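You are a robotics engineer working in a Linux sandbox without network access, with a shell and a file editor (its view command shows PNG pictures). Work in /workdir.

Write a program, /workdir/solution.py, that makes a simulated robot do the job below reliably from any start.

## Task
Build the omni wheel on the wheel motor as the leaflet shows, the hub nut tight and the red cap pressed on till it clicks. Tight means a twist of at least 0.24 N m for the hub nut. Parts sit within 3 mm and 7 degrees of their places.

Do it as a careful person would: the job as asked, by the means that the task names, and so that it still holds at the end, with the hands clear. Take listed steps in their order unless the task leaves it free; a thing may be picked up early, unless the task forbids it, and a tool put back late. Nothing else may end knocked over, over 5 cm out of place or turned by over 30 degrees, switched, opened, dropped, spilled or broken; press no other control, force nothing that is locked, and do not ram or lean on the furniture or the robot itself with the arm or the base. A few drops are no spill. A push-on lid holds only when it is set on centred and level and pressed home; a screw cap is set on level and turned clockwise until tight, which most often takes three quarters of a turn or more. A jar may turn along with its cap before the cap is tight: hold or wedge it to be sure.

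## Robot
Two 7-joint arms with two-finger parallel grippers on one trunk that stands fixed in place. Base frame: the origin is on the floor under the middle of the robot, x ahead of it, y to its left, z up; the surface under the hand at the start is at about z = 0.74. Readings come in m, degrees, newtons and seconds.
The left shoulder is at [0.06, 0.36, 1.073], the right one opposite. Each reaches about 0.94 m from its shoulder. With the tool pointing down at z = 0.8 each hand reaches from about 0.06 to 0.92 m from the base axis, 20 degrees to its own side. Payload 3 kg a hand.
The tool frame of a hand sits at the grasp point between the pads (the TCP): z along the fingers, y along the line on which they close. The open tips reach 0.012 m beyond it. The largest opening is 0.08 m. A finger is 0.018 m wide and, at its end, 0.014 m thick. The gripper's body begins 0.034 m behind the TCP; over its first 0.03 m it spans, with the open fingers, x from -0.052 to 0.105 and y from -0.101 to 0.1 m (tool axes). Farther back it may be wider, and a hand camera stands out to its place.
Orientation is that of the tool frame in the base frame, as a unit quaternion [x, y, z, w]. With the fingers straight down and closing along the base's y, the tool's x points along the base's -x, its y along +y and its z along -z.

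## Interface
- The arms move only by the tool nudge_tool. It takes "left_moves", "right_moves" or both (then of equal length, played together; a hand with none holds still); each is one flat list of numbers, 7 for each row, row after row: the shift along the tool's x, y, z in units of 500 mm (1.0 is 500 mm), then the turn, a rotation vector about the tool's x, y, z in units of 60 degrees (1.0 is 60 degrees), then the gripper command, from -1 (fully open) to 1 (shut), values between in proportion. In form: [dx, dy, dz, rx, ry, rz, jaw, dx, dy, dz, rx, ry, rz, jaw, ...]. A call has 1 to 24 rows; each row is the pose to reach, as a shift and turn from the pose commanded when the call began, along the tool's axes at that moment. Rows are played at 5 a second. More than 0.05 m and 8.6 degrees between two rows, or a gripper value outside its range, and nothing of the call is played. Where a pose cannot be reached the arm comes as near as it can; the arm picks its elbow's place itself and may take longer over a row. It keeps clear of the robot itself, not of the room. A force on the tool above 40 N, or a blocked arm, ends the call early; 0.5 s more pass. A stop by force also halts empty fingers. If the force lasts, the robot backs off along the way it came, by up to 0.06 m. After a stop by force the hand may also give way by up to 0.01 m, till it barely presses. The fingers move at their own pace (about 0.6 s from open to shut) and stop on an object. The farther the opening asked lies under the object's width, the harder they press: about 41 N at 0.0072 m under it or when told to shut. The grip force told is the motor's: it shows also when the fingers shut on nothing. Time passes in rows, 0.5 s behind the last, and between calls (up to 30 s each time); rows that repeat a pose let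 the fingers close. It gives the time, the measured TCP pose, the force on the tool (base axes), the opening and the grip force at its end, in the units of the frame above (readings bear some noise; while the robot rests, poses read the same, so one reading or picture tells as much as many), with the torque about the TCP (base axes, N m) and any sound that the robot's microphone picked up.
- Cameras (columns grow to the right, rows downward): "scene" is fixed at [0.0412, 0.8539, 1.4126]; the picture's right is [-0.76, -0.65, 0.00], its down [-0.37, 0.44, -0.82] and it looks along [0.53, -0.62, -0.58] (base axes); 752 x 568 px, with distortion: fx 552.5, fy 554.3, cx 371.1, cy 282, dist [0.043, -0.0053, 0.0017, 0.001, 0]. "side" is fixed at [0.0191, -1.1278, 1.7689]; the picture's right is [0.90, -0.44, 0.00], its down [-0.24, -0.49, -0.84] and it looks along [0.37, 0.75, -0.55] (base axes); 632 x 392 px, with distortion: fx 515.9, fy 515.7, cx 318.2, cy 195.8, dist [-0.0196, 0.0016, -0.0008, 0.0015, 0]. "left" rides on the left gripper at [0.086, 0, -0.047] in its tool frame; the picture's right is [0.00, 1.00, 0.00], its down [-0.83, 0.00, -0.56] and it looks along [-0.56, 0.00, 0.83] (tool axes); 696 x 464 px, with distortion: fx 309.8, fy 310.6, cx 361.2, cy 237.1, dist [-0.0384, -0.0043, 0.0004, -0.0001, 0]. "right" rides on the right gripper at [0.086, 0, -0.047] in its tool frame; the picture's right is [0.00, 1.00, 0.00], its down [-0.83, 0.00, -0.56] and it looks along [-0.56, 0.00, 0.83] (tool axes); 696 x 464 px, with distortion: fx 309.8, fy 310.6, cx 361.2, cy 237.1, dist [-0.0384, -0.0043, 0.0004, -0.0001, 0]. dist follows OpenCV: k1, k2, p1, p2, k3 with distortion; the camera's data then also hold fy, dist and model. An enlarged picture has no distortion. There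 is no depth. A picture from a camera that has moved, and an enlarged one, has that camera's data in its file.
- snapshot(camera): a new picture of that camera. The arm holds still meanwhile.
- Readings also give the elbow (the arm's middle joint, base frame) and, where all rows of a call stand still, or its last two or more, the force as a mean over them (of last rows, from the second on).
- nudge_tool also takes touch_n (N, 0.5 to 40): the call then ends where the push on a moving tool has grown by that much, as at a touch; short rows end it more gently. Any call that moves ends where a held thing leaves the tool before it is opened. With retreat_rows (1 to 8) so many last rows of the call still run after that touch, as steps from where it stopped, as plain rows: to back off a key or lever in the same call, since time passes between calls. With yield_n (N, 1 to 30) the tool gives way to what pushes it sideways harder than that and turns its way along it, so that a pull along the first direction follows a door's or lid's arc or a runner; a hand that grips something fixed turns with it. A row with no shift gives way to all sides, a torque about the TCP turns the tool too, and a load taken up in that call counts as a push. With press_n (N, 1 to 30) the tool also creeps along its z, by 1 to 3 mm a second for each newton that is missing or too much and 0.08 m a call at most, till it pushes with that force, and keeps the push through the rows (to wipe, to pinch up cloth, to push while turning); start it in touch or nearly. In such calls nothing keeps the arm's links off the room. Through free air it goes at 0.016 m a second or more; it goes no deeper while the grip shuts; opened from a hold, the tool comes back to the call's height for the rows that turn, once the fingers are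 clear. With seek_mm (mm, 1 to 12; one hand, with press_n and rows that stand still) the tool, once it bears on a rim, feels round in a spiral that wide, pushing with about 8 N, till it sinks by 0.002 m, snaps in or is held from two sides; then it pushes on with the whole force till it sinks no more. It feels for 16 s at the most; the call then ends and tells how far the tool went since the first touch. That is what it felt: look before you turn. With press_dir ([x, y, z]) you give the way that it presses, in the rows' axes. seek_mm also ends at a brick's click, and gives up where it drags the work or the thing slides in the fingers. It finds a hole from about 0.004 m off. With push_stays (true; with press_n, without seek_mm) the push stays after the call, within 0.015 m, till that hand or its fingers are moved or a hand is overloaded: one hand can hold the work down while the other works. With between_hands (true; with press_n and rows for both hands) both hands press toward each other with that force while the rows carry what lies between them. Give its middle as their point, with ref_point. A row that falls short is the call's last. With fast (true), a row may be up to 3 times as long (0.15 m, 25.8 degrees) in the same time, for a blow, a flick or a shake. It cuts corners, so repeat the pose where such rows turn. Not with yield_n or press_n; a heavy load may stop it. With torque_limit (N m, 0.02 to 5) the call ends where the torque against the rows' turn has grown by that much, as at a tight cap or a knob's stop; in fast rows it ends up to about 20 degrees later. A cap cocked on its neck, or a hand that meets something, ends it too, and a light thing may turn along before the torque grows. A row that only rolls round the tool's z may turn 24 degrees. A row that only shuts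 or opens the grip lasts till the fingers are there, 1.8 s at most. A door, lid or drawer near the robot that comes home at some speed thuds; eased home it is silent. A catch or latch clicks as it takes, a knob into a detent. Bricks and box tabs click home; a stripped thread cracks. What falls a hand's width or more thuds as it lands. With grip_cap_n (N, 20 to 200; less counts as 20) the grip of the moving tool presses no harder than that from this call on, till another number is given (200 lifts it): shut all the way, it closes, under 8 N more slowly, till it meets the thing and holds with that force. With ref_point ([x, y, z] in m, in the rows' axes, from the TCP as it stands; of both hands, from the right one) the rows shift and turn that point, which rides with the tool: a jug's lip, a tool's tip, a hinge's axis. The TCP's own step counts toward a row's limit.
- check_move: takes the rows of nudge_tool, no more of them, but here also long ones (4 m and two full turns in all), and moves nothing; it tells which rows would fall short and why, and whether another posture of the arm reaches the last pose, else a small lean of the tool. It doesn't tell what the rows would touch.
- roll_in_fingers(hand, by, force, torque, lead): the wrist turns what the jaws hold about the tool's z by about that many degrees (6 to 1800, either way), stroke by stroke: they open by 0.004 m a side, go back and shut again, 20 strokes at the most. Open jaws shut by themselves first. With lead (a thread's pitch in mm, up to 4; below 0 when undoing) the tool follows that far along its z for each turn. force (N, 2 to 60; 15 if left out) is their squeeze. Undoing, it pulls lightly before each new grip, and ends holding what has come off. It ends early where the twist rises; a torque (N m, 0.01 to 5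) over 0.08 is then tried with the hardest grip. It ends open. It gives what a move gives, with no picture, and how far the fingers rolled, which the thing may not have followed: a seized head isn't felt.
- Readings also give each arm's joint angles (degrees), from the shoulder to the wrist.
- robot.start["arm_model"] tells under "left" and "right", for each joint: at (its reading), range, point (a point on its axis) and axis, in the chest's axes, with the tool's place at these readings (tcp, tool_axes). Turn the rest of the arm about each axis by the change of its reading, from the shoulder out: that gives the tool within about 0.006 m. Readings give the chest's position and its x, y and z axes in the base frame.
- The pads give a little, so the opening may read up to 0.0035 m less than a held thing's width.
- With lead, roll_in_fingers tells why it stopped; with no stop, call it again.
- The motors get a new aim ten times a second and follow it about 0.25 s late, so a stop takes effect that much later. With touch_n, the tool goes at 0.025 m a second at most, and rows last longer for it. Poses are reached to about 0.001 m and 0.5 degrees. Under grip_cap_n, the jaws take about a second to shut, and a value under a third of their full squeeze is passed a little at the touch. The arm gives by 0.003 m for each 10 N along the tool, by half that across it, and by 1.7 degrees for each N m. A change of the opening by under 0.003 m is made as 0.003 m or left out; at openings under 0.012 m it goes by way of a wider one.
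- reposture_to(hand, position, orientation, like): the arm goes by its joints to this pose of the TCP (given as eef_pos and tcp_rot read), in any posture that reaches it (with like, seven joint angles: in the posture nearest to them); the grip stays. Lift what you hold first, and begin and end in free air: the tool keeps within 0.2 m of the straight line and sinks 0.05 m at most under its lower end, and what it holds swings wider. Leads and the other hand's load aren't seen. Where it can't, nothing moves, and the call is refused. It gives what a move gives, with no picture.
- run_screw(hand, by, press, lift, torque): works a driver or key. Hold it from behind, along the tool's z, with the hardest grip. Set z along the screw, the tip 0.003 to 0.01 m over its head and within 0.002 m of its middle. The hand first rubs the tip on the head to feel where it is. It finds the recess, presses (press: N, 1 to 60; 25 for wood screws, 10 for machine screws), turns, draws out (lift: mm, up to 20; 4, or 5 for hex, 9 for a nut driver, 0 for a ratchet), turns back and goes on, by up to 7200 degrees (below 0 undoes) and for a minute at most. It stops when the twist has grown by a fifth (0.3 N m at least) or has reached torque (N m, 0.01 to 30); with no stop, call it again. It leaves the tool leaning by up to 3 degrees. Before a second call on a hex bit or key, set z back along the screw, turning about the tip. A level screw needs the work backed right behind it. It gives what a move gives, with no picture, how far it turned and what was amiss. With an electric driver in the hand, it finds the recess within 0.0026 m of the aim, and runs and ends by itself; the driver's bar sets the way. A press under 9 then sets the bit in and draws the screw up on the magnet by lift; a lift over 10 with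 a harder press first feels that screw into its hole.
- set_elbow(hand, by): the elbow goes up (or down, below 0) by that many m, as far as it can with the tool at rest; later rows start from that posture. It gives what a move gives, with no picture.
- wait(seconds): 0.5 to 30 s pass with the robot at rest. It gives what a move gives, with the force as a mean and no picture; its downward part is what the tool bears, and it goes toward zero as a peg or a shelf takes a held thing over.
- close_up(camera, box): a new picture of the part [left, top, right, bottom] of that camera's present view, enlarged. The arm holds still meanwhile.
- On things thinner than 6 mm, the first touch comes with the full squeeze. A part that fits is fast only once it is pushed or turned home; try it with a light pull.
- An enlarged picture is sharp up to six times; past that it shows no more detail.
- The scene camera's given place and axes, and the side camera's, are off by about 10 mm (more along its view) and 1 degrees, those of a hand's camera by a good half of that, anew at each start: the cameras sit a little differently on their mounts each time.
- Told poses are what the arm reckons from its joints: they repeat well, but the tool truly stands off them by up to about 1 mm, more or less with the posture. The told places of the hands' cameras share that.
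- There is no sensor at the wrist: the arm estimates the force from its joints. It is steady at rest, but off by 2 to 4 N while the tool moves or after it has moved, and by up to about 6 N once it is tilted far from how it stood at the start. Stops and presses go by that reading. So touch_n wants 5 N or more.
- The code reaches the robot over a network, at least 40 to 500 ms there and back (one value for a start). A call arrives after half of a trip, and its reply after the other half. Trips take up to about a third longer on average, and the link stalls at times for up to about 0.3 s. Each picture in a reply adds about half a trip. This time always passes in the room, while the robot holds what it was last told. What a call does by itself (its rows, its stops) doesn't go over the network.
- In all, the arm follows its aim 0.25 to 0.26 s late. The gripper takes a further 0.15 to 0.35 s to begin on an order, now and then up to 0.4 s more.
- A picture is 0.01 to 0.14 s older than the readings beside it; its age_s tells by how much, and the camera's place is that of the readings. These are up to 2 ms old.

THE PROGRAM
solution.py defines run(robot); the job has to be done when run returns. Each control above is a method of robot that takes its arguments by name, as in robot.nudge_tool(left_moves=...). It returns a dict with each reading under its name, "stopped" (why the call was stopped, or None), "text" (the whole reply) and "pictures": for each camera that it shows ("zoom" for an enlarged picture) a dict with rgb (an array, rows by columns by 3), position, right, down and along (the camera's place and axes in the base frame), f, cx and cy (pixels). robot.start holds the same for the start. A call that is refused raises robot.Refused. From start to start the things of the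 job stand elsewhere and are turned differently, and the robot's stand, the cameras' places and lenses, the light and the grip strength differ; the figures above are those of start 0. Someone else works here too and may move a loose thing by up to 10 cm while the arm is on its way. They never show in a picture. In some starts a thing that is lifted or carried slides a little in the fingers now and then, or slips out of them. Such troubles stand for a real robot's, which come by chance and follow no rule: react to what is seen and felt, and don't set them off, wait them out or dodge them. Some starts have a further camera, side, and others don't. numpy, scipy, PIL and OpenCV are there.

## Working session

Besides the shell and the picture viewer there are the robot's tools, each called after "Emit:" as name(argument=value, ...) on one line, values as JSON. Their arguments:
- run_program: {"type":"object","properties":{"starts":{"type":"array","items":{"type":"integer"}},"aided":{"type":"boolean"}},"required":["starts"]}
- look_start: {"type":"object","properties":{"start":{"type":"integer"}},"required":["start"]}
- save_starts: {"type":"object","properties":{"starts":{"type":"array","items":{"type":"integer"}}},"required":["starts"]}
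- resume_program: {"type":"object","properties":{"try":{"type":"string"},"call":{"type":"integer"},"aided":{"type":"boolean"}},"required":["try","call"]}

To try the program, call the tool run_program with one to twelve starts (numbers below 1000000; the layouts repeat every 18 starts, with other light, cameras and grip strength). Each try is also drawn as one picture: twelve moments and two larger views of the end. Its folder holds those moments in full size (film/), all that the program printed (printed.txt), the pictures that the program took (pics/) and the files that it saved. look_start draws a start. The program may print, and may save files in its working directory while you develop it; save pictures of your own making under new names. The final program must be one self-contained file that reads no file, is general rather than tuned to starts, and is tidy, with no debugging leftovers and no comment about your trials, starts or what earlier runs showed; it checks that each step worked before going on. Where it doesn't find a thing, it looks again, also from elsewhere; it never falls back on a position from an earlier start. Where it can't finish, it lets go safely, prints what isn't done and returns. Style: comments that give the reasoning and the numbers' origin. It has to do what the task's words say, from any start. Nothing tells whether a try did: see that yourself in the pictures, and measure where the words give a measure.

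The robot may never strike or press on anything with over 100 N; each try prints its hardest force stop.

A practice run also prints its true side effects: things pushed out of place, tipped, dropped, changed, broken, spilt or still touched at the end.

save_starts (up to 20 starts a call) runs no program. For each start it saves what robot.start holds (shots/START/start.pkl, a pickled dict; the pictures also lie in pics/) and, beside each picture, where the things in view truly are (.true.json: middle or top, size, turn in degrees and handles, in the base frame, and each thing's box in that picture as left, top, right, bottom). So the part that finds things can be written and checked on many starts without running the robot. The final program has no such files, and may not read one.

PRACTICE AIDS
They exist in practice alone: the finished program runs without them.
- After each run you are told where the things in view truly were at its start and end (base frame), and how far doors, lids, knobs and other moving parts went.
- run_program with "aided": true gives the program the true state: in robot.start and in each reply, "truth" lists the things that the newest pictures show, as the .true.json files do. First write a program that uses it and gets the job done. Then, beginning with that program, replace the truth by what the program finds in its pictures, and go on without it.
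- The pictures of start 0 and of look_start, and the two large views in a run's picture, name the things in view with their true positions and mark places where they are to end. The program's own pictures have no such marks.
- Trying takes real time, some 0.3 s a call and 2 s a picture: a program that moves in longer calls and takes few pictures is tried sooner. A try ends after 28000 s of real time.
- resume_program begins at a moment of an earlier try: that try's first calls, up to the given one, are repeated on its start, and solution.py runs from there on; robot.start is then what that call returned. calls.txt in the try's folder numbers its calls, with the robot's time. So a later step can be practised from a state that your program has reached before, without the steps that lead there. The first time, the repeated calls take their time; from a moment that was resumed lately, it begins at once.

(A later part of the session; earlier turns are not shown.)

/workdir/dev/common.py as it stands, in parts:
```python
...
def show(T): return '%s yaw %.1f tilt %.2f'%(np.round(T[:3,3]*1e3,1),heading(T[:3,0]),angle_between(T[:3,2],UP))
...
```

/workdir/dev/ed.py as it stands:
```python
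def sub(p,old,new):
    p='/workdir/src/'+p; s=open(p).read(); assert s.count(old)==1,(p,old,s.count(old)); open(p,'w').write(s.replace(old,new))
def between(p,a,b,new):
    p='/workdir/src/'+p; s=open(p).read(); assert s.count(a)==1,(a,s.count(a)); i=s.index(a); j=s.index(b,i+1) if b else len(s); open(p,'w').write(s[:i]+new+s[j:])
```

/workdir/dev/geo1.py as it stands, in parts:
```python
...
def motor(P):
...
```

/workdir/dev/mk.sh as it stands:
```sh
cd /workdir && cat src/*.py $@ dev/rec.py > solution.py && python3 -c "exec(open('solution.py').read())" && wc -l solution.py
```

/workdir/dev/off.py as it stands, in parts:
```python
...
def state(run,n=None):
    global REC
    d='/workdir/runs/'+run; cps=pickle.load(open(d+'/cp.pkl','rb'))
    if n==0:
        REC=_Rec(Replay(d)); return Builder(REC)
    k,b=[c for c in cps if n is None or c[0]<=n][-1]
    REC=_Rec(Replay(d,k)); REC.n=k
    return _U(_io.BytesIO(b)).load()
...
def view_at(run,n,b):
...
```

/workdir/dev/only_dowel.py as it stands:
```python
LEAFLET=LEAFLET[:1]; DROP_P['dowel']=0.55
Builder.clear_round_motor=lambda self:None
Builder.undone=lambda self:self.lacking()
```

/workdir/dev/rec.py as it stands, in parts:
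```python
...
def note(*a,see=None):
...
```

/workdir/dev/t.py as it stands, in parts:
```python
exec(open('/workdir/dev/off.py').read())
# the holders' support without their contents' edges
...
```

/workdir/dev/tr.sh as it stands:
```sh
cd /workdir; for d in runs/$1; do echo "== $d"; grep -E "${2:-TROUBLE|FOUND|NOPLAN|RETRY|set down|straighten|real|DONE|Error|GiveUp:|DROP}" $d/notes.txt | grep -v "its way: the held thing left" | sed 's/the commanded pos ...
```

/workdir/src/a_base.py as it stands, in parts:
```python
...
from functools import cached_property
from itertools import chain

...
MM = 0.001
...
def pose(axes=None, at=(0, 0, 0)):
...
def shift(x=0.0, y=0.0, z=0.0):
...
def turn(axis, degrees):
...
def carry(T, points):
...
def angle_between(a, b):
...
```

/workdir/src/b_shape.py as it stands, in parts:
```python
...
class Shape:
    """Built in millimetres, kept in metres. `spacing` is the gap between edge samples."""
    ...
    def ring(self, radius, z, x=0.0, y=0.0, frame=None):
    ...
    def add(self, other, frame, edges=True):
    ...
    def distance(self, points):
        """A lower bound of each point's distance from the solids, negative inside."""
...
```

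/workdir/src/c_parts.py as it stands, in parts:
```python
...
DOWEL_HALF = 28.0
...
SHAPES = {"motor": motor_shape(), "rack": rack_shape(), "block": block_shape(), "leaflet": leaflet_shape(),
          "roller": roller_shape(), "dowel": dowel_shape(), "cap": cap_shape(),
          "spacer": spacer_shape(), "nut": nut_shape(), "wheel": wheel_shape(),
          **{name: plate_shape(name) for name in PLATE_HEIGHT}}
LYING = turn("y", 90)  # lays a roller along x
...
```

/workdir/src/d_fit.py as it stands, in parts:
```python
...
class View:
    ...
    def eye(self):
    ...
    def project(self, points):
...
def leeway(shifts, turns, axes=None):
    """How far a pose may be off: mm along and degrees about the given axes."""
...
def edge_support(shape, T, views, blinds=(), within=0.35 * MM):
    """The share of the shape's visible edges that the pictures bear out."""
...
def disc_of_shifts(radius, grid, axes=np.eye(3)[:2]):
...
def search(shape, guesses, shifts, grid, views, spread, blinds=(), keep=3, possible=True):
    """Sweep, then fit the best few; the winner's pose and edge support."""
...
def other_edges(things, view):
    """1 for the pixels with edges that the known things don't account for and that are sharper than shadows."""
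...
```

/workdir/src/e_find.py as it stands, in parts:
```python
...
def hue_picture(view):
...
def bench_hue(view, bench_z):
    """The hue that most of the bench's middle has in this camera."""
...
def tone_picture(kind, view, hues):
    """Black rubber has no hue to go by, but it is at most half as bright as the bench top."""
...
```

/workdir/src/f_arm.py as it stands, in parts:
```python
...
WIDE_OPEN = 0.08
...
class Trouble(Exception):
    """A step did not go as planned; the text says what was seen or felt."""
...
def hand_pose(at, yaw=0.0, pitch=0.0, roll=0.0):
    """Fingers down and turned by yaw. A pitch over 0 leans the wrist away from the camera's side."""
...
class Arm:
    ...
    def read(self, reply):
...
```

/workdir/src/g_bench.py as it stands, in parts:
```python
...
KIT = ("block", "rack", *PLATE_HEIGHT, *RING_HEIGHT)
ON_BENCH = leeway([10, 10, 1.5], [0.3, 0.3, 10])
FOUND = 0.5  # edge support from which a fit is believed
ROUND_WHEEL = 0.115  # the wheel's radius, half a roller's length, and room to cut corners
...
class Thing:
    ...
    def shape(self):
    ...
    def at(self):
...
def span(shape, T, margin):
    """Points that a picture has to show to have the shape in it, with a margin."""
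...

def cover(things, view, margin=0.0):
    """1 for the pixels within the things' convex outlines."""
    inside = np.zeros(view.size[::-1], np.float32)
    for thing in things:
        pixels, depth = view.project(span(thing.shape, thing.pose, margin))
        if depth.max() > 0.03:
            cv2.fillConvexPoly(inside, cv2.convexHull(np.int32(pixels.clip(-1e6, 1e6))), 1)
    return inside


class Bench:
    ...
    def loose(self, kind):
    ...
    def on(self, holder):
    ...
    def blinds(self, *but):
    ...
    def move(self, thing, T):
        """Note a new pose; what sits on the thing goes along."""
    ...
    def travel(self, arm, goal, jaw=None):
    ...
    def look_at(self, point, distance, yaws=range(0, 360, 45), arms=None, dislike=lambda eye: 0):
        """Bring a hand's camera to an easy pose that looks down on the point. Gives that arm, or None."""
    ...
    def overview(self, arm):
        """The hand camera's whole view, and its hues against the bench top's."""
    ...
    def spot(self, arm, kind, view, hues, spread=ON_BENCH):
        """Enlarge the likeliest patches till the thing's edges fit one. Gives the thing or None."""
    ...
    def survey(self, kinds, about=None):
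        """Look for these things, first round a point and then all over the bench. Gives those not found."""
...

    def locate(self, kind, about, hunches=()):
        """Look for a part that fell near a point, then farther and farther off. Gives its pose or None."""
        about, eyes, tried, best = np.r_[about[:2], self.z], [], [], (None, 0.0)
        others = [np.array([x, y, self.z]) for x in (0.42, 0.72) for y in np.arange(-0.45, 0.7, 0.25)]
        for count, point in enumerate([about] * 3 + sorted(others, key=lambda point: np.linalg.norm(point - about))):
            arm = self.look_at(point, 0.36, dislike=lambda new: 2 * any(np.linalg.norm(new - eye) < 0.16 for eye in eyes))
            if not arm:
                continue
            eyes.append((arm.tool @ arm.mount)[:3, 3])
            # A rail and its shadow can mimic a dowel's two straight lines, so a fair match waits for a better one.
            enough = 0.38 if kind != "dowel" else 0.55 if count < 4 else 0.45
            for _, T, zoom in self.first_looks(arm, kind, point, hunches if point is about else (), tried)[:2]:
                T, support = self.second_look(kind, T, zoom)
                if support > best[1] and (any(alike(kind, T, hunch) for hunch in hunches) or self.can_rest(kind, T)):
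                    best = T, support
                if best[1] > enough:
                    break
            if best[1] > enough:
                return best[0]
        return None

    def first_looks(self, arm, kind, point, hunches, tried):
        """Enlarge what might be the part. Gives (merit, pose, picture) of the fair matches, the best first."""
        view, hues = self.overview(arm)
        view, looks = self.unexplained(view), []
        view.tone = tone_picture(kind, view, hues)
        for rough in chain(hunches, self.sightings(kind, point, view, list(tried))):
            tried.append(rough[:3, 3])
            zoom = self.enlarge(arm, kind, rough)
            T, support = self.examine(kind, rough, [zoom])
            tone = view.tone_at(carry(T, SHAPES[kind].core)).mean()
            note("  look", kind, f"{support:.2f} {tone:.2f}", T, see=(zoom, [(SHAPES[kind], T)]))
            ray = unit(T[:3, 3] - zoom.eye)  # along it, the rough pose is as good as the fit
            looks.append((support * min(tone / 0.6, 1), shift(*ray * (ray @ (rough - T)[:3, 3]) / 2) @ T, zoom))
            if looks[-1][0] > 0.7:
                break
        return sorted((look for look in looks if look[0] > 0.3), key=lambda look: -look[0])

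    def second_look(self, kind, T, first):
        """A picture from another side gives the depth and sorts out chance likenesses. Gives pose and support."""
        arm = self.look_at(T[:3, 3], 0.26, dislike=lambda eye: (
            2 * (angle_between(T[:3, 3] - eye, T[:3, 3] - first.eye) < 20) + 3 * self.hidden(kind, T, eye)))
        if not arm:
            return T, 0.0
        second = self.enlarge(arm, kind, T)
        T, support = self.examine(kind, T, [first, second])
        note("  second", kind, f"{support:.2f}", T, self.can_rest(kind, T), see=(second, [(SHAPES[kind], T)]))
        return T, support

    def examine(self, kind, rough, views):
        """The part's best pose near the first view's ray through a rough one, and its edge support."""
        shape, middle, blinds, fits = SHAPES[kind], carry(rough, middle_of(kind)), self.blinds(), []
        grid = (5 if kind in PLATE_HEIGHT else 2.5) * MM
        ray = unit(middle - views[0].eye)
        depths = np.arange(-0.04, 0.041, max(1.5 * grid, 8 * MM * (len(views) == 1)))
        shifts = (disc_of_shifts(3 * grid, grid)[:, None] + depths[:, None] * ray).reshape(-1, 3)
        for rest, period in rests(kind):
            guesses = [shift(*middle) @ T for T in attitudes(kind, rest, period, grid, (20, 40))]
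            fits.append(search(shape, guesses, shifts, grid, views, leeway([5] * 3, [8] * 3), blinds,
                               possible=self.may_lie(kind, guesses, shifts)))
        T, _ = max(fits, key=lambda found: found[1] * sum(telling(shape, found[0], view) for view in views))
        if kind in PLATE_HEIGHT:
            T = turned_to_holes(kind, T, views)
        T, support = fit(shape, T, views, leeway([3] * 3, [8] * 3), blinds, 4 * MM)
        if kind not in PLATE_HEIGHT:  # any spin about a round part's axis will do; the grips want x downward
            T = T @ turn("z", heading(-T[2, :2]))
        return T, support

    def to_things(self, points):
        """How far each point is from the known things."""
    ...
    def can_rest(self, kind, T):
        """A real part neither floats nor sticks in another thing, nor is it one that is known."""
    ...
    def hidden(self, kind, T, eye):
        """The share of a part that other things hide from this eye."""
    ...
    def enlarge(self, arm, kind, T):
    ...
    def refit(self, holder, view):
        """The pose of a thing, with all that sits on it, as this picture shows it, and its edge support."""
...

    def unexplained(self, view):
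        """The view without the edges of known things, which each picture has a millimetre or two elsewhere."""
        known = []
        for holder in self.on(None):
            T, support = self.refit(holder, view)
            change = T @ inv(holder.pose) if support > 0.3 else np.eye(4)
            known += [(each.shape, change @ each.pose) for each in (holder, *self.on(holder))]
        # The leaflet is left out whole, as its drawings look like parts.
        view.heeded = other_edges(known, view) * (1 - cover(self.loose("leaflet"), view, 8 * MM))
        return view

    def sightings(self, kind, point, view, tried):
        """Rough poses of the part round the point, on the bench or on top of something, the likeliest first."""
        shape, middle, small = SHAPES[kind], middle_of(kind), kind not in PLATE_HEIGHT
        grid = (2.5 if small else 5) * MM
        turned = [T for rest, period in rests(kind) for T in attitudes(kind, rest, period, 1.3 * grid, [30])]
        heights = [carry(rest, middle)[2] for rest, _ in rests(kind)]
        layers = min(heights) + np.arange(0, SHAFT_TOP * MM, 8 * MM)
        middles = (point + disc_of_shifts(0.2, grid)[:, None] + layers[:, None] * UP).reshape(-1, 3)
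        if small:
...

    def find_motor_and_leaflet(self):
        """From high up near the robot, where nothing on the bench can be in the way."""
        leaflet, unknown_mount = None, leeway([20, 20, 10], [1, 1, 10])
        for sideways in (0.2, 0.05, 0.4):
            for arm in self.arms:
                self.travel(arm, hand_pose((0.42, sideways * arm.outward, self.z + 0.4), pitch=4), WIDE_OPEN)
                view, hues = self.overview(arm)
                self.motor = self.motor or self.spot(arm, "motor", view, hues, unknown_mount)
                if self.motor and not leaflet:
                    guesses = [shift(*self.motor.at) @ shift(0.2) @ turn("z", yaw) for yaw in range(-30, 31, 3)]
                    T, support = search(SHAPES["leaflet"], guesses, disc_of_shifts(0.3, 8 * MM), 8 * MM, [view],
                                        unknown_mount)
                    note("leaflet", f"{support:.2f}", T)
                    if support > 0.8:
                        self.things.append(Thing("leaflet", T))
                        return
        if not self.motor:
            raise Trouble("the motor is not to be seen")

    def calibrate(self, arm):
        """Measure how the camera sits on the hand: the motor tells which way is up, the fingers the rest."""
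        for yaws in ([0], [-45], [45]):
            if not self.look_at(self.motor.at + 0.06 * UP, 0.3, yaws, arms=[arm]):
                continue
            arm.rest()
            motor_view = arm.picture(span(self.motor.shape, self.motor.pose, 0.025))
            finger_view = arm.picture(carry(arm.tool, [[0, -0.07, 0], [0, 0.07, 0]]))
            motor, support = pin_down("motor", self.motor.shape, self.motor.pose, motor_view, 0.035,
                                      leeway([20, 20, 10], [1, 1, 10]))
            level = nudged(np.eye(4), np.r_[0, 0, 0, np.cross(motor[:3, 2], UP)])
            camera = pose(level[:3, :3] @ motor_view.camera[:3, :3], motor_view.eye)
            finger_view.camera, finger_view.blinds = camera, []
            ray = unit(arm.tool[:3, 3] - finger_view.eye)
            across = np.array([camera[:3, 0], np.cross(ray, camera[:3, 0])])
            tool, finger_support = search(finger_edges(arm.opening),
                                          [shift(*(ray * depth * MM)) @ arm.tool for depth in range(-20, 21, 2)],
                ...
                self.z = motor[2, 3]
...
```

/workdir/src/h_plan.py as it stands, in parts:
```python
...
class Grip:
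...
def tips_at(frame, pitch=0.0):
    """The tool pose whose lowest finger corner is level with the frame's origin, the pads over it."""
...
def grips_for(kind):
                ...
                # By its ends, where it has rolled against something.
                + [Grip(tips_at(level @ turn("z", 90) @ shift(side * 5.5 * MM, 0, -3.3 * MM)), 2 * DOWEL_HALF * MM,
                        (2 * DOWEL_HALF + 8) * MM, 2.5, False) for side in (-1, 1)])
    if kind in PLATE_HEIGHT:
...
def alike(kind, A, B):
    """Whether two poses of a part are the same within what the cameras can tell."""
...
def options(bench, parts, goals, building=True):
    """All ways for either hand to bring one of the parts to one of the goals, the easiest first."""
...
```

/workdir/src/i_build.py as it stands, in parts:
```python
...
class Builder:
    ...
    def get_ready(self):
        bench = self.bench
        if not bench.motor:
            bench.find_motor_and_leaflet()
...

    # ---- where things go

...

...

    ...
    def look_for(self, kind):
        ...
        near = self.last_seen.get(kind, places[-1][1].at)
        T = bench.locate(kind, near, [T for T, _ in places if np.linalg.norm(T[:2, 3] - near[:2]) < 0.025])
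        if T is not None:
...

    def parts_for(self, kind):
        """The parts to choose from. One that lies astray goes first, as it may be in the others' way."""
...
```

View /workdir/dev/s.png

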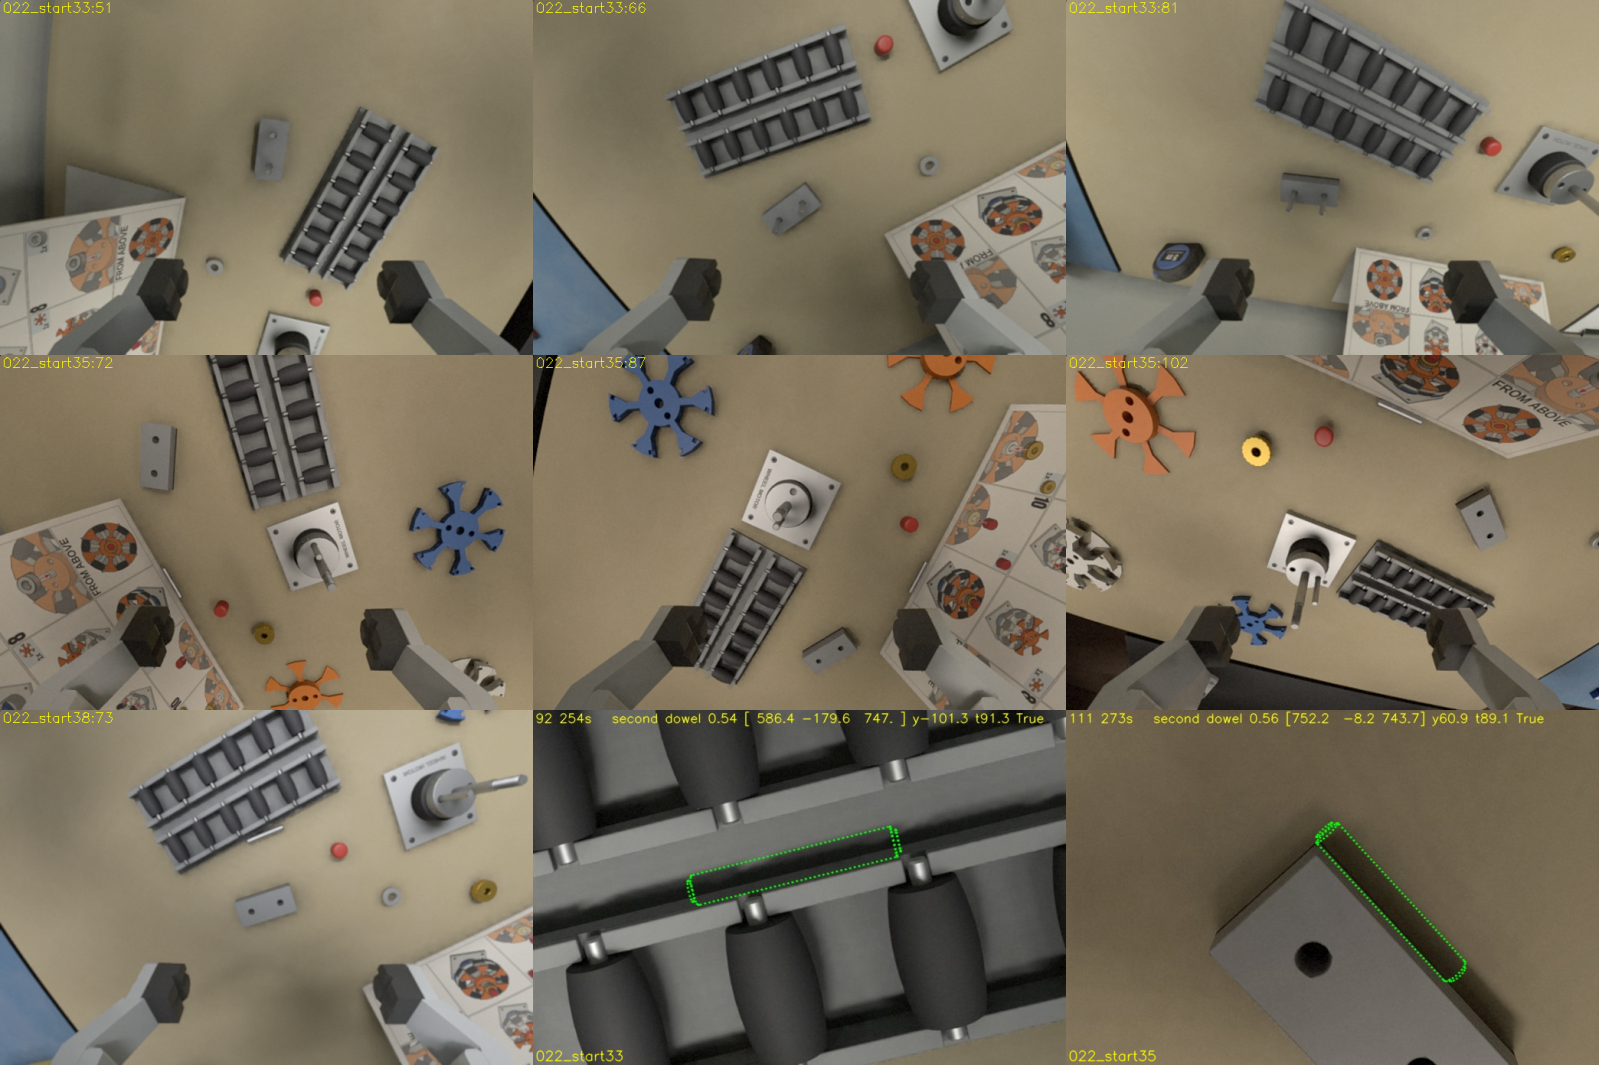

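```bash
cd /workdir; cat > /tmp/e.py <<'EOF'
exec(open('/workdir/dev/ed.py').read())
sub('g_bench.py','''    def locate(self, kind, about, hunches=()):
        """Look for a part that fell near a point, then farther and farther off. Gives its pose or None."""
''','''    def locate(self, kind, about, sockets):
        """Look for a part that fell near a point, then farther and farther off. Gives its pose or None.

        `sockets` are the poses that it would have in the holes and notches that it may have dropped into."""
        hunches = [T for T in sockets if np.linalg.norm(T[:2, 3] - about[:2]) < 0.025]
''')
sub('g_bench.py','any(alike(kind, T, hunch) for hunch in hunches)','any(alike(kind, T, socket) for socket in sockets)')
sub('i_build.py','[T for T, _ in places if np.linalg.norm(T[:2, 3] - near[:2]) < 0.025]','[T for T, _ in places]')
sub('h_plan.py','''+ [Grip(tips_at(level @ turn("z", 90) @ shift(side * 5.5 * MM, 0, -3.3 * MM)), 2 * DOWEL_HALF * MM,
                        (2 * DOWEL_HALF + 8) * MM, 2.5, False) for side in (-1, 1)])''','''+ [Grip(tips_at(level @ turn("z", 90) @ shift(side * 7 * MM, 0, -3.3 * MM), pitch), 2 * DOWEL_HALF * MM,
                        (2 * DOWEL_HALF + 8) * MM, 2.5 + abs(pitch) / 10, False) for side in (-1, 1) for pitch in (0, -8, 8)])''')
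between('g_bench.py','    def unexplained','    def sightings','''    def unexplained(self, view):
        """The view without the edges of known things, which each picture has a millimetre or two elsewhere."""
        known = []
        for holder in self.on(None):
            T, support = self.refit(holder, view)
            change = T @ inv(holder.pose) if support > 0.3 else np.eye(4)
            known += [Thing(each.kind, change @ each.pose) for each in (holder, *self.on(holder))]
        # The leaflet is left out whole, as its drawings look like parts.
        view.heeded = (other_edges([(thing.shape, thing.pose) for thing in known], view)
                       * (1 - cover([thing for thing in known if thing.kind == "leaflet"], view)))
        return view

''')
sub('g_bench.py','def cover(things, view, margin=0.0):','def cover(things, view):')
sub('g_bench.py','view.project(span(thing.shape, thing.pose, margin))','view.project(carry(thing.pose, thing.shape.corners))')
between('g_bench.py','    def find_motor_and_leaflet','    def calibrate','''    def get_bearings(self):
        """Find motor and leaflet from high up near the robot, where nothing can be in the way."""
        self.things, self.motor = [], None
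        for sideways, arm in product((0.2, 0.05, 0.4), self.arms):
            self.travel(arm, hand_pose((0.42, sideways * arm.outward, self.z + 0.4), pitch=4), WIDE_OPEN)
            view, hues = self.overview(arm)
            self.motor = self.motor or self.spot(arm, "motor", view, hues, UNKNOWN_MOUNT)
            if self.motor and self.find_leaflet(view, UNKNOWN_MOUNT):
                break
        if not self.motor:
            raise Trouble("the motor is not to be seen")
        tool = arm.tool
        for each in self.arms:
            self.calibrate(each)
        view.camera = tool @ arm.mount
        self.find_leaflet(view, ON_BENCH)

    def find_leaflet(self, view, spread):
        """It stands somewhere behind the motor, facing the robot."""
        guesses = [shift(*self.motor.at) @ shift(0.2) @ turn("z", yaw) for yaw in range(-30, 31, 3)]
        T, support = search(SHAPES["leaflet"], guesses, disc_of_shifts(0.3, 8 * MM), 8 * MM, [view], spread)
        note("leaflet", f"{support:.2f}", T)
        if support > 0.8:
            self.things = [self.motor, Thing("leaflet", T)]
        return support > 0.8

''')
sub('g_bench.py','''FOUND = 0.5 ''','''UNKNOWN_MOUNT = leeway([20, 20, 10], [1, 1, 10])  # till it is measured how the camera sits on the hand
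FOUND = 0.5 ''')
sub('g_bench.py','''motor_view, 0.035,
                                      leeway([20, 20, 10], [1, 1, 10]))''','''motor_view, 0.035, UNKNOWN_MOUNT)''')
sub('a_base.py','import chain','import chain, product')
between('i_build.py','        bench = self.bench\n        if not bench.motor:','    # ---- where things go','''        self.bench.get_bearings()
        self.bench.survey(KIT)

''')
EOF
python3 /tmp/e.py; cat > /tmp/t3.py <<'EOF'
exec(open('/workdir/dev/off.py').read())
import re
C=[('018_start14',93,1),('018_start14',120,1),('018_start17',54,1),('021_start19',53,1),('022_start38',78,1),('022_start34',77,1),('022_start34',107,1),('022_start33',100,1),('018_start12',131,0),('021_start26',115,0),('021_start26',118,0),('022_start33',75,0),('022_start33',78,0),('022_start33',92,0),('022_start35',111,0)]
for run,k2,true in C[int(sys.argv[1])::2]:
    d='/workdir/runs/'+run; L=open(d+'/notes.txt').read().split('\n'); looks=[]
    for i,l in enumerate(L):
        m=re.match(r'(\d+) \d+s   (look|second) (\D*) ([\d.]+) .*?\[(.*?)\]',l)
        if not m: continue
        p=np.array(m[5].split(),float)/1e3
        if m[2]=='look': looks.append((int(m[1]),p)); continue
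        if int(m[1])!=k2: continue
        n,q=min(looks[-6:],key=lambda x:np.linalg.norm((x[1]-p)[:2]))
        b=state(run,n); kind=m[3]; bench=b.bench
        bench.things=[t for t in bench.things if not (t.kind==kind and (t.holder is None or np.linalg.norm(t.at-p)<.01))]
        vs=[bench.unexplained(view_at(run,k,b)) for k in (n,int(m[1]))]
        T,s=bench.examine(kind,shift(*p),vs); sh=SHAPES[kind]
        ends=[edge_support(Shape(1.2).add(sh,np.eye(4),False).ring(4,e*26.8).ring(2.9,e*28),T,vs,bench.blinds()) for e in (-1,1)]
        print(true,run[:3]+run[9:],m[1],'%.2f'%s,'shifted',np.round([edge_support(sh,T@shift(z=z),vs,bench.blinds()) for z in (-.058,.058)],2),'ends',np.round(ends,2),'views',np.round([edge_support(sh,T,[v],bench.blinds()) for v in vs],2))
EOF
(python3 /tmp/t3.py 0 & python3 /tmp/t3.py 1; wait) | sort
cat > /tmp/t2.py <<'EOF'
exec(open('/workdir/dev/off.py').read())
ECHO=False
b=state('022_start35',0); b.bench.get_bearings(); L=b.bench.loose('leaflet')[0].pose; print([l for l in _NOTES if 'leaflet' in l])
goals=[shift(.45,-.25,.744)@turn('z',y)@LYING for y in (0,45,90,135)]+[shift(.45,.25,.744)@turn('z',y)@LYING for y in (0,45,90,135)]
b=state('022_start38',82); p=b.parts_for('dowel')[0]; o=options(b.bench,[p],goals,False); print(len(o),[round(x.cost,2) for x in o[:1]],b.bench.to_things(p.at[None]))
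b=state('022_start35',114); b.bench.loose('leaflet')[0].pose=L; p=b.parts_for('dowel')[0]; p.pose=shift(.794,.167,.744)@pose(L[:3,:3])@turn('z',90)@LYING; o=options(b.bench,[p],goals,False); print(len(o),[round(x.cost,2) for x in o[:1]],carry(inv(L),p.at))
bench=b.bench; bench.things.remove(p); kind='dowel'
for n in (72,87,102):
    v=view_at('022_start35',n,b); hues=hue_picture(v)-bench_hue(v,.74); v=bench.unexplained(v); v.tone=tone_picture(kind,v,hues)
    print([show(T) for T in list(bench.sightings(kind,np.array([.65,.12,.74]),v,[]))[::2]])
EOF
python3 /tmp/t2.py
```

```text
0 01812 131 0.48 shifted [0.43 0.01] ends [0.03 0.13] views [0.51 0.45]
0 02126 115 0.25 shifted [0.16 0.  ] ends [0.26 0.  ] views [0.13 0.41]
0 02126 118 0.35 shifted [0.   0.11] ends [0.   0.37] views [0.48 0.23]
0 02233 75 0.48 shifted [0.61 0.52] ends [0.04 0.  ] views [0.45 0.51]
0 02233 78 0.42 shifted [0.44 0.01] ends [0.04 0.1 ] views [0.34 0.53]
0 02233 92 0.55 shifted [0.34 0.5 ] ends [0.  0.1] views [0.57 0.53]
0 02235 111 0.55 shifted [0.28 0.09] ends [0.07 0.22] views [0.62 0.51]
1 01814 120 0.72 shifted [0.04 0.02] ends [0.32 0.46] views [0.67 0.77]
1 01814 93 0.70 shifted [0.04 0.  ] ends [0.52 0.24] views [0.73 0.67]
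1 01817 54 0.56 shifted [0.   0.01] ends [0.33 0.31] views [0.71 0.41]
1 02119 53 0.46 shifted [0.16 0.  ] ends [0.28 0.27] views [0.38 0.53]
1 02233 100 0.77 shifted [0.24 0.05] ends [0.   0.84] views [0.78 0.77]
1 02234 107 0.75 shifted [0.  0.1] ends [0.   0.89] views [0.76 0.73]
1 02234 77 0.86 shifted [0.03 0.05] ends [0.82 0.88] views [0.92 0.83]
1 02238 78 0.67 shifted [0.   0.03] ends [0.36 0.44] views [0.64 0.7 ]
['5 6s leaflet 0.94 [791.8 230.3 739.3] y3.2 t0.6', '16 22s leaflet 1.00 [791.2 230.8 738.8] y3.2 t0.1']
385 [np.float64(3.97)] [-0.0039]
45 [np.float64(5.08)] [-0.0007 -0.0639  0.0052]
['[777.5 160.  760. ] yaw 116.1 tilt 60.00', '[632.5 190.  744. ] yaw 0.0 tilt 90.00', '[485.   37.5 752. ] yaw 160.8 tilt 90.00']
['[777.5 167.5 760. ] yaw -108.5 tilt 120.00', '[742.5  37.5 760. ] yaw 142.9 tilt 60.00', '[625. 215. 752.] yaw 35.7 tilt 90.00']
['[790.  167.5 752. ] yaw 89.3 tilt 90.00', '[642.5 177.5 760. ] yaw 151.9 tilt 60.00', '[645. 200. 768.] yaw 89.3 tilt 90.00']
```

```bash
cd /workdir; cat > /tmp/e.py <<'EOF'
exec(open('/workdir/dev/ed.py').read())
between('g_bench.py','        about, eyes, tried, best =','    def first_looks','''        about, eyes, tried = np.r_[about[:2], self.z], [], []
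        others = [np.array([x, y, self.z]) for x in (0.42, 0.72) for y in np.arange(-0.45, 0.7, 0.25)]
        for point in [about] * 3 + sorted(others, key=lambda point: np.linalg.norm(point - about)):
            arm = self.look_at(point, 0.36, dislike=lambda new: 2 * any(np.linalg.norm(new - eye) < 0.16 for eye in eyes))
            if not arm:
                continue
            eyes.append((arm.tool @ arm.mount)[:3, 3])
            for _, T, zoom in self.first_looks(arm, kind, point, hunches if point is about else (), tried)[:2]:
                T = self.second_look(kind, T, zoom)
                if T is not None and (any(alike(kind, T, socket) for socket in sockets) or self.can_rest(kind, T)):
                    return T
        return None

''')
between('g_bench.py','    def second_look','    def examine','''    def second_look(self, kind, T, first):
        """A picture from another side gives the depth and sorts out chance likenesses. Gives the pose or None."""
        arm = self.look_at(T[:3, 3], 0.26, dislike=lambda eye: (
            2 * (angle_between(T[:3, 3] - eye, T[:3, 3] - first.eye) < 20) + 3 * self.hidden(kind, T, eye)))
        if not arm:
            return None
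        shape, second = SHAPES[kind], self.enlarge(arm, kind, T)
        T, support = self.examine(kind, T, [first, second])
        if kind == "dowel":  # a rail's shadow mimics its two straight lines, but goes on beyond its ends
            support -= max(edge_support(shape, T @ shift(z=end * (2 * DOWEL_HALF + 2) * MM), [first, second], self.blinds())
                           for end in (-1, 1))
        note("  second", kind, f"{support:.2f}", T, self.can_rest(kind, T), see=(second, [(shape, T)]))
        if support < 0.38:
            return None
        for thing in self.on(None):  # what the part lies against has to be known from the same picture
            if thing.shape.distance(carry(inv(thing.pose) @ T, shape.cloud)).min() < 0.01:
                neighbour, support = self.refit(thing, second)
                if support > FOUND:
                    self.move(thing, neighbour)
        return T

''')
EOF
python3 /tmp/e.py; sed -i 's/0.55/0.7/' dev/only_dowel.py; sh dev/mk.sh dev/drop.py dev/only_dowel.py
```

```text
2180 solution.py
```

Emit:
run_program(starts=[33,35,38,39,40,41])

```text
start 33: the program ran to its end; ended at 124 s after 79 calls; force stops 0; side effects: none; picture: runs/023_start33/film.png
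truly, at the start (base frame, m): blue star plate middle [0.495, 0.245, 0.746], turned 116.0 degrees; white star plate middle [0.495, 0.531, 0.751], turned -14.0 degrees; orange star plate middle [0.682, 0.418, 0.747], turned -7.0 degrees; rubber roller middle [0.579, -0.08, 0.759], turned -12.0 degrees; rubber roller middle [0.571, -0.122, 0.759], turned -12.0 degrees; rubber roller middle [0.562, -0.163, 0.759], turned -12.0 degrees; rubber roller middle [0.554, -0.204, 0.759], turned -12.0 degrees; rubber roller middle [0.545, -0.245, 0.759], turned -12.0 degrees; rubber roller middle [0.537, -0.286, 0.759], turned -12.0 degrees; rubber roller middle [0.646, -0.094, 0.759], turned -12.0 degrees; rubber roller middle [0.637, -0.135, 0.759], turned -12.0 degrees; rubber roller middle [0.629, -0.176, 0.759], turned -12.0 degrees; rubber roller middle [0.62, -0.218, 0.759], turned -12.0 degrees; rubber roller middle [0.612, -0.259, 0.759], turned -12.0 degrees; rubber roller middle [0.603, -0.3, 0.759], turned -12.0 degrees; drive dowel middle [0.733, -0.219, 0.772], turned -83.0 degrees
truly, at the end (base frame, m): blue star plate middle [0.495, 0.245, 0.746], turned 116.0 degrees; white star plate middle [0.495, 0.531, 0.751], turned -14.0 degrees; orange star plate middle [0.682, 0.418, 0.747], turned -7.0 degrees; rubber roller middle [0.579, -0.08, 0.759], turned -12.0 degrees; rubber roller middle [0.571, -0.122, 0.759], turned -12.0 degrees; rubber roller middle [0.562, -0.163, 0.759], turned -12.0 degrees; rubber roller middle [0.554, -0.204, 0.759], turned -12.0 degrees; rubber roller middle [0.545, -0.245, 0.759], turned -12.0 degrees; rubber roller middle [0.537, -0.286, 0.759], turned -12.0 degrees; rubber roller middle [0.646, -0.094, 0.759], turned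 -12.0 degrees; rubber roller middle [0.637, -0.135, 0.759], turned -12.0 degrees; rubber roller middle [0.629, -0.176, 0.759], turned -12.0 degrees; rubber roller middle [0.62, -0.218, 0.759], turned -12.0 degrees; rubber roller middle [0.612, -0.259, 0.759], turned -12.0 degrees; rubber roller middle [0.603, -0.3, 0.759], turned -12.0 degrees; drive dowel middle [0.615, 0.071, 0.81], turned -91.0 degrees
The wheel is built, the nut is tight and the cap has clicked.

start 35: the program ran to its end; ended at 838 s after 339 calls; force stops 0; side effects: none; picture: runs/023_start35/film.png
truly, at the start (base frame, m): blue star plate middle [0.352, 0.238, 0.746], turned -33.0 degrees; white star plate middle [0.391, 0.55, 0.751], turned 142.0 degrees; orange star plate middle [0.666, 0.448, 0.747], turned -6.0 degrees; rubber roller middle [0.529, 0.088, 0.759], turned -5.0 degrees; rubber roller middle [0.525, 0.047, 0.759], turned -5.0 degrees; rubber roller middle [0.521, 0.005, 0.759], turned -5.0 degrees; rubber roller middle [0.518, -0.037, 0.759], turned -5.0 degrees; rubber roller middle [0.514, -0.079, 0.759], turned -5.0 degrees; rubber roller middle [0.51, -0.121, 0.759], turned -5.0 degrees; rubber roller middle [0.597, 0.082, 0.759], turned -5.0 degrees; rubber roller middle [0.593, 0.041, 0.759], turned -5.0 degrees; rubber roller middle [0.589, -0.001, 0.759], turned -5.0 degrees; rubber roller middle [0.585, -0.043, 0.759], turned -5.0 degrees; rubber roller middle [0.582, -0.085, 0.759], turned -5.0 degrees; rubber roller middle [0.578, -0.127, 0.759], turned -5.0 degrees; drive dowel middle [0.736, 0.009, 0.772], turned -119.0 degrees
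truly, at the end (base frame, m): blue star plate middle [0.352, 0.238, 0.746], turned -33.0 degrees; white star plate middle [0.391, 0.55, 0.751], turned 142.0 degrees; orange star plate middle [0.666, 0.448, 0.747], turned -6.0 degrees; rubber roller middle [0.529, 0.088, 0.759], turned -5.0 degrees; rubber roller middle [0.525, 0.047, 0.759], turned -5.0 degrees; rubber roller middle [0.521, 0.005, 0.759], turned -5.0 degrees; rubber roller middle [0.518, -0.037, 0.759], turned -5.0 degrees; rubber roller middle [0.514, -0.079, 0.759], turned -5.0 degrees; rubber roller middle [0.51, -0.121, 0.759], turned -5.0 degrees; rubber roller middle [0.597, 0.082, 0.759], turned -5.0 degrees; rubber roller middle [0.593, 0.041, 0.759], turned -5.0 degrees; rubber roller middle [0.589, -0.001, 0.759], turned -5.0 degrees; rubber roller middle [0.585, -0.043, 0.759], turned -5.0 degrees; rubber roller middle [0.582, -0.085, 0.759], turned -5.0 degrees; rubber roller middle [0.578, -0.127, 0.759], turned -5.0 degrees; drive dowel middle [0.565, 0.209, 0.81], turned 16.0 degrees
The wheel is built, the nut is tight and the cap has clicked.

start 38: the program ran to its end; ended at 358 s after 155 calls; force stops 0; side effects: none; picture: runs/023_start38/film.png
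truly, at the start (base frame, m): blue star plate middle [0.517, 0.227, 0.746], turned 90.0 degrees; white star plate middle [0.557, 0.484, 0.751], turned -107.0 degrees; orange star plate middle [0.767, 0.384, 0.747], turned -74.0 degrees; rubber roller middle [0.507, -0.005, 0.759], turned 4.0 degrees; rubber roller middle [0.51, -0.047, 0.759], turned 4.0 degrees; rubber roller middle [0.513, -0.088, 0.759], turned 4.0 degrees; rubber roller middle [0.516, -0.13, 0.759], turned 4.0 degrees; rubber roller middle [0.518, -0.172, 0.759], turned 4.0 degrees; rubber roller middle [0.521, -0.214, 0.759], turned 4.0 degrees; rubber roller middle [0.575, 0.0, 0.759], turned 4.0 degrees; rubber roller middle [0.578, -0.042, 0.759], turned 4.0 degrees; rubber roller middle [0.58, -0.084, 0.759], turned 4.0 degrees; rubber roller middle [0.583, -0.126, 0.759], turned 4.0 degrees; rubber roller middle [0.586, -0.167, 0.759], turned 4.0 degrees; rubber roller middle [0.589, -0.209, 0.759], turned 4.0 degrees; drive dowel middle [0.716, -0.111, 0.772], turned -95.0 degrees
truly, at the end (base frame, m): blue star plate middle [0.517, 0.227, 0.746], turned 90.0 degrees; white star plate middle [0.557, 0.484, 0.751], turned -107.0 degrees; orange star plate middle [0.767, 0.384, 0.747], turned -74.0 degrees; rubber roller middle [0.507, -0.005, 0.759], turned 4.0 degrees; rubber roller middle [0.51, -0.047, 0.759], turned 4.0 degrees; rubber roller middle [0.513, -0.088, 0.759], turned 4.0 degrees; rubber roller middle [0.516, -0.13, 0.759], turned 4.0 degrees; rubber roller middle [0.518, -0.172, 0.759], turned 4.0 degrees; rubber roller middle [0.521, -0.214, 0.759], turned 4.0 degrees; rubber roller middle [0.575, 0.0, 0.759], turned 4.0 degrees; rubber roller middle [0.578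, -0.042, 0.759], turned 4.0 degrees; rubber roller middle [0.58, -0.084, 0.759], turned 4.0 degrees; rubber roller middle [0.583, -0.126, 0.759], turned 4.0 degrees; rubber roller middle [0.586, -0.167, 0.759], turned 4.0 degrees; rubber roller middle [0.589, -0.209, 0.759], turned 4.0 degrees; drive dowel middle [0.497, 0.109, 0.744], turned 42.0 degrees
Giving up: no hand can get at the dowel.
Not done: dowel

start 39: the program ran to its end; ended at 125 s after 79 calls; force stops 0; side effects: none; picture: runs/023_start39/film.png
truly, at the start (base frame, m): blue star plate middle [0.458, 0.175, 0.746], turned 85.0 degrees; white star plate middle [0.534, 0.472, 0.751], turned 91.0 degrees; orange star plate middle [0.668, 0.28, 0.747], turned -83.0 degrees; rubber roller middle [0.494, -0.147, 0.759], turned 8.0 degrees; rubber roller middle [0.5, -0.188, 0.759], turned 8.0 degrees; rubber roller middle [0.506, -0.23, 0.759], turned 8.0 degrees; rubber roller middle [0.512, -0.272, 0.759], turned 8.0 degrees; rubber roller middle [0.518, -0.313, 0.759], turned 8.0 degrees; rubber roller middle [0.524, -0.355, 0.759], turned 8.0 degrees; rubber roller middle [0.561, -0.137, 0.759], turned 8.0 degrees; rubber roller middle [0.567, -0.179, 0.759], turned 8.0 degrees; rubber roller middle [0.573, -0.22, 0.759], turned 8.0 degrees; rubber roller middle [0.579, -0.262, 0.759], turned 8.0 degrees; rubber roller middle [0.585, -0.303, 0.759], turned 8.0 degrees; rubber roller middle [0.591, -0.345, 0.759], turned 8.0 degrees; drive dowel middle [0.69, -0.14, 0.772], turned -59.0 degrees
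truly, at the end (base frame, m): blue star plate middle [0.458, 0.175, 0.746], turned 85.0 degrees; white star plate middle [0.534, 0.472, 0.751], turned 91.0 degrees; orange star plate middle [0.668, 0.28, 0.747], turned -83.0 degrees; rubber roller middle [0.494, -0.147, 0.759], turned 8.0 degrees; rubber roller middle [0.5, -0.188, 0.759], turned 8.0 degrees; rubber roller middle [0.506, -0.23, 0.759], turned 8.0 degrees; rubber roller middle [0.512, -0.272, 0.759], turned 8.0 degrees; rubber roller middle [0.518, -0.313, 0.759], turned 8.0 degrees; rubber roller middle [0.524, -0.355, 0.759], turned 8.0 degrees; rubber roller middle [0.561, -0.137, 0.759], turned 8.0 degrees; rubber roller middle [0.567, -0.179, 0.759], turned 8.0 degrees; rubber roller middle [0.573, -0.22, 0.759], turned 8.0 degrees; rubber roller middle [0.579, -0.262, 0.759], turned 8.0 degrees; rubber roller middle [0.585, -0.303, 0.759], turned 8.0 degrees; rubber roller middle [0.591, -0.345, 0.759], turned 8.0 degrees; drive dowel middle [0.565, 0.021, 0.81], turned 0.0 degrees
The wheel is built, the nut is tight and the cap has clicked.

start 40: the program ran to its end; ended at 340 s after 160 calls; force stops 0; side effects: none; picture: runs/023_start40/film.png
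truly, at the start (base frame, m): blue star plate middle [0.625, 0.246, 0.746], turned 149.0 degrees; white star plate middle [0.633, 0.461, 0.751], turned -138.0 degrees; orange star plate middle [0.911, 0.338, 0.747], turned -61.0 degrees; rubber roller middle [0.615, -0.15, 0.759], turned 7.0 degrees; rubber roller middle [0.62, -0.191, 0.759], turned 7.0 degrees; rubber roller middle [0.624, -0.233, 0.759], turned 7.0 degrees; rubber roller middle [0.629, -0.275, 0.759], turned 7.0 degrees; rubber roller middle [0.634, -0.317, 0.759], turned 7.0 degrees; rubber roller middle [0.639, -0.358, 0.759], turned 7.0 degrees; rubber roller middle [0.682, -0.142, 0.759], turned 7.0 degrees; rubber roller middle [0.687, -0.184, 0.759], turned 7.0 degrees; rubber roller middle [0.692, -0.225, 0.759], turned 7.0 degrees; rubber roller middle [0.697, -0.267, 0.759], turned 7.0 degrees; rubber roller middle [0.702, -0.309, 0.759], turned 7.0 degrees; rubber roller middle [0.706, -0.35, 0.759], turned 7.0 degrees; drive dowel middle [0.798, -0.249, 0.772], turned -82.0 degrees
truly, at the end (base frame, m): blue star plate middle [0.625, 0.246, 0.746], turned 149.0 degrees; white star plate middle [0.633, 0.461, 0.751], turned -138.0 degrees; orange star plate middle [0.911, 0.338, 0.747], turned -61.0 degrees; rubber roller middle [0.615, -0.15, 0.759], turned 7.0 degrees; rubber roller middle [0.62, -0.191, 0.759], turned 7.0 degrees; rubber roller middle [0.624, -0.233, 0.759], turned 7.0 degrees; rubber roller middle [0.629, -0.275, 0.759], turned 7.0 degrees; rubber roller middle [0.634, -0.317, 0.759], turned 7.0 degrees; rubber roller middle [0.639, -0.358, 0.759], turned 7.0 degrees; rubber roller middle [0.682, -0.142, 0.759], turned 7.0 degrees; rubber roller middle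 [0.687, -0.184, 0.759], turned 7.0 degrees; rubber roller middle [0.692, -0.225, 0.759], turned 7.0 degrees; rubber roller middle [0.697, -0.267, 0.759], turned 7.0 degrees; rubber roller middle [0.702, -0.309, 0.759], turned 7.0 degrees; rubber roller middle [0.706, -0.35, 0.759], turned 7.0 degrees; drive dowel middle [0.665, 0.059, 0.81], turned -60.0 degrees
Giving up: no hand can get at the dowel.
Not done: dowel

start 41: the program ran to its end; ended at 575 s after 272 calls; force stops 0; side effects: none; picture: runs/023_start41/film.png
truly, at the start (base frame, m): blue star plate middle [0.436, 0.178, 0.746], turned -100.0 degrees; white star plate middle [0.478, 0.422, 0.751], turned 93.0 degrees; orange star plate middle [0.745, 0.294, 0.747], turned 99.0 degrees; rubber roller middle [0.52, -0.048, 0.759], turned -14.0 degrees; rubber roller middle [0.51, -0.088, 0.759], turned -14.0 degrees; rubber roller middle [0.5, -0.129, 0.759], turned -14.0 degrees; rubber roller middle [0.49, -0.17, 0.759], turned -14.0 degrees; rubber roller middle [0.481, -0.211, 0.759], turned -14.0 degrees; rubber roller middle [0.471, -0.252, 0.759], turned -14.0 degrees; rubber roller middle [0.586, -0.064, 0.759], turned -14.0 degrees; rubber roller middle [0.576, -0.104, 0.759], turned -14.0 degrees; rubber roller middle [0.566, -0.145, 0.759], turned -14.0 degrees; rubber roller middle [0.557, -0.186, 0.759], turned -14.0 degrees; rubber roller middle [0.547, -0.227, 0.759], turned -14.0 degrees; rubber roller middle [0.537, -0.268, 0.759], turned -14.0 degrees; drive dowel middle [0.673, -0.275, 0.772], turned -62.0 degrees
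truly, at the end (base frame, m): blue star plate middle [0.436, 0.178, 0.746], turned -100.0 degrees; white star plate middle [0.478, 0.422, 0.751], turned 93.0 degrees; orange star plate middle [0.745, 0.294, 0.747], turned 99.0 degrees; rubber roller middle [0.52, -0.048, 0.759], turned -14.0 degrees; rubber roller middle [0.51, -0.088, 0.759], turned -14.0 degrees; rubber roller middle [0.5, -0.129, 0.759], turned -14.0 degrees; rubber roller middle [0.49, -0.17, 0.759], turned -14.0 degrees; rubber roller middle [0.481, -0.211, 0.759], turned -14.0 degrees; rubber roller middle [0.471, -0.252, 0.759], turned -14.0 degrees; rubber roller middle [0.586, -0.064, 0.759], turned -14.0 degrees; rubber roller middle [0.576, -0.104, 0.759], turned -14.0 degrees; rubber roller middle [0.566, -0.145, 0.759], turned -14.0 degrees; rubber roller middle [0.557, -0.186, 0.759], turned -14.0 degrees; rubber roller middle [0.547, -0.227, 0.759], turned -14.0 degrees; rubber roller middle [0.537, -0.268, 0.759], turned -14.0 degrees; drive dowel middle [0.615, 0.059, 0.81], turned 28.0 degrees
Giving up: no hand can get at the dowel.
Not done: dowel
```

```bash
cd /workdir; sh dev/tr.sh '023*' 'TROUBLE|FOUND|RETRY|set down|real|DONE|Error|GiveUp:|DROP'
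```

```text
== runs/023_start33
79  DONE
79  real 104 cpu 16
== runs/023_start35
43  DROP dowel 10 19 [650.5 55.2 931.6] y-128.1 t0.2
53  FOUND dowel [648.2 54.9 767.8] y89.5 t0.3 None
65  DROP dowel 2 16 [646.7 57.5 818. ] y-60.3 t0.2
77  FOUND dowel [646.8 57.3 768.6] y-58.4 t0.1 None
111  DROP dowel 10 20 [677.4 76.7 930.5] y60.5 t0.1
136  FOUND dowel [676.5 76.2 768.3] y-143.2 t0.0 None
148  DROP dowel 5 14 [653.4 102.8 927.7] y41.5 t0.3
173  FOUND dowel [638. 168.6 740.3] y-83.6 t90.6 None
190  set down dowel [ 390. -160. 743.7] y0.0 t90.0
220  TROUBLE the dowel isn't seen in its seat
234  FOUND dowel [629.6 222.3 749.2] y166.6 t76.7 None
251  set down dowel [410. 0. 743.7] y135.0 t90.0
266  DROP dowel 9 34 [459.6 64.3 800.6] y33.7 t73.8
297  FOUND dowel [421.4 76. 740.1] y-89.4 t90.2 None
313  set down dowel [ 390. -180. 743.7] y45.0 t90.0
339  DONE
339  real 949 cpu 464
== runs/023_start38
44  DROP dowel 12 22 [690.1 6.2 931.7] y-152.2 t2.4
75  FOUND dowel [604.1 40.7 741. ] y120.6 t89.4 None
92  set down dowel [430. 80. 744.3] y135.0 t90.0
107  DROP dowel 4 26 [484.7 87.3 787.6] y122.5 t70.1
126  FOUND dowel [621.6 141.4 745.4] y-90.3 t91.3 None
129  TROUBLE no hand can get at the dowel
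150  GiveUp: no hand can get at the dowel
155  real 489 cpu 191
== runs/023_start39
79  DONE
79  real 105 cpu 15
== runs/023_start40
67  DROP dowel 5 22 [ 747.8 -165.1 812.8] y-73.0 t0.2
123  FOUND dowel [ 741.9 -132.6 740.9] y-73.7 t91.7 None
127  TROUBLE no hand can get at the dowel
155  GiveUp: no hand can get at the dowel
160  real 515 cpu 224
== runs/023_start41
46  DROP dowel 15 22 [627.4 -10.9 932.5] y53.3 t0.4
62  FOUND dowel [660. -41.4 744.4] y149.0 t88.7 None
78  set down dowel [410. 0. 743.1] y135.0 t90.0
93  DROP dowel 21 26 [617.5 20.8 935.2] y119.7 t0.0
111  FOUND dowel [630.7 -47.6 744.8] y137.1 t89.8 None
127  set down dowel [410. 0. 743.1] y135.0 t90.0
142  DROP dowel 20 26 [602.9 19.4 934.6] y120.2 t6.5
164  FOUND dowel [661.4 186. 743.3] y-155.6 t90.1 None
180  set down dowel [410. 0. 743.1] y0.0 t90.0
220  DROP dowel 7 22 [ 646.2 -110.1 810.7] y-54.8 t0.1
235  FOUND dowel [569.7 41.3 745. ] y90.6 t89.9 None
239  TROUBLE no hand can get at the dowel
267  GiveUp: no hand can get at the dowel
272  real 669 cpu 270
```

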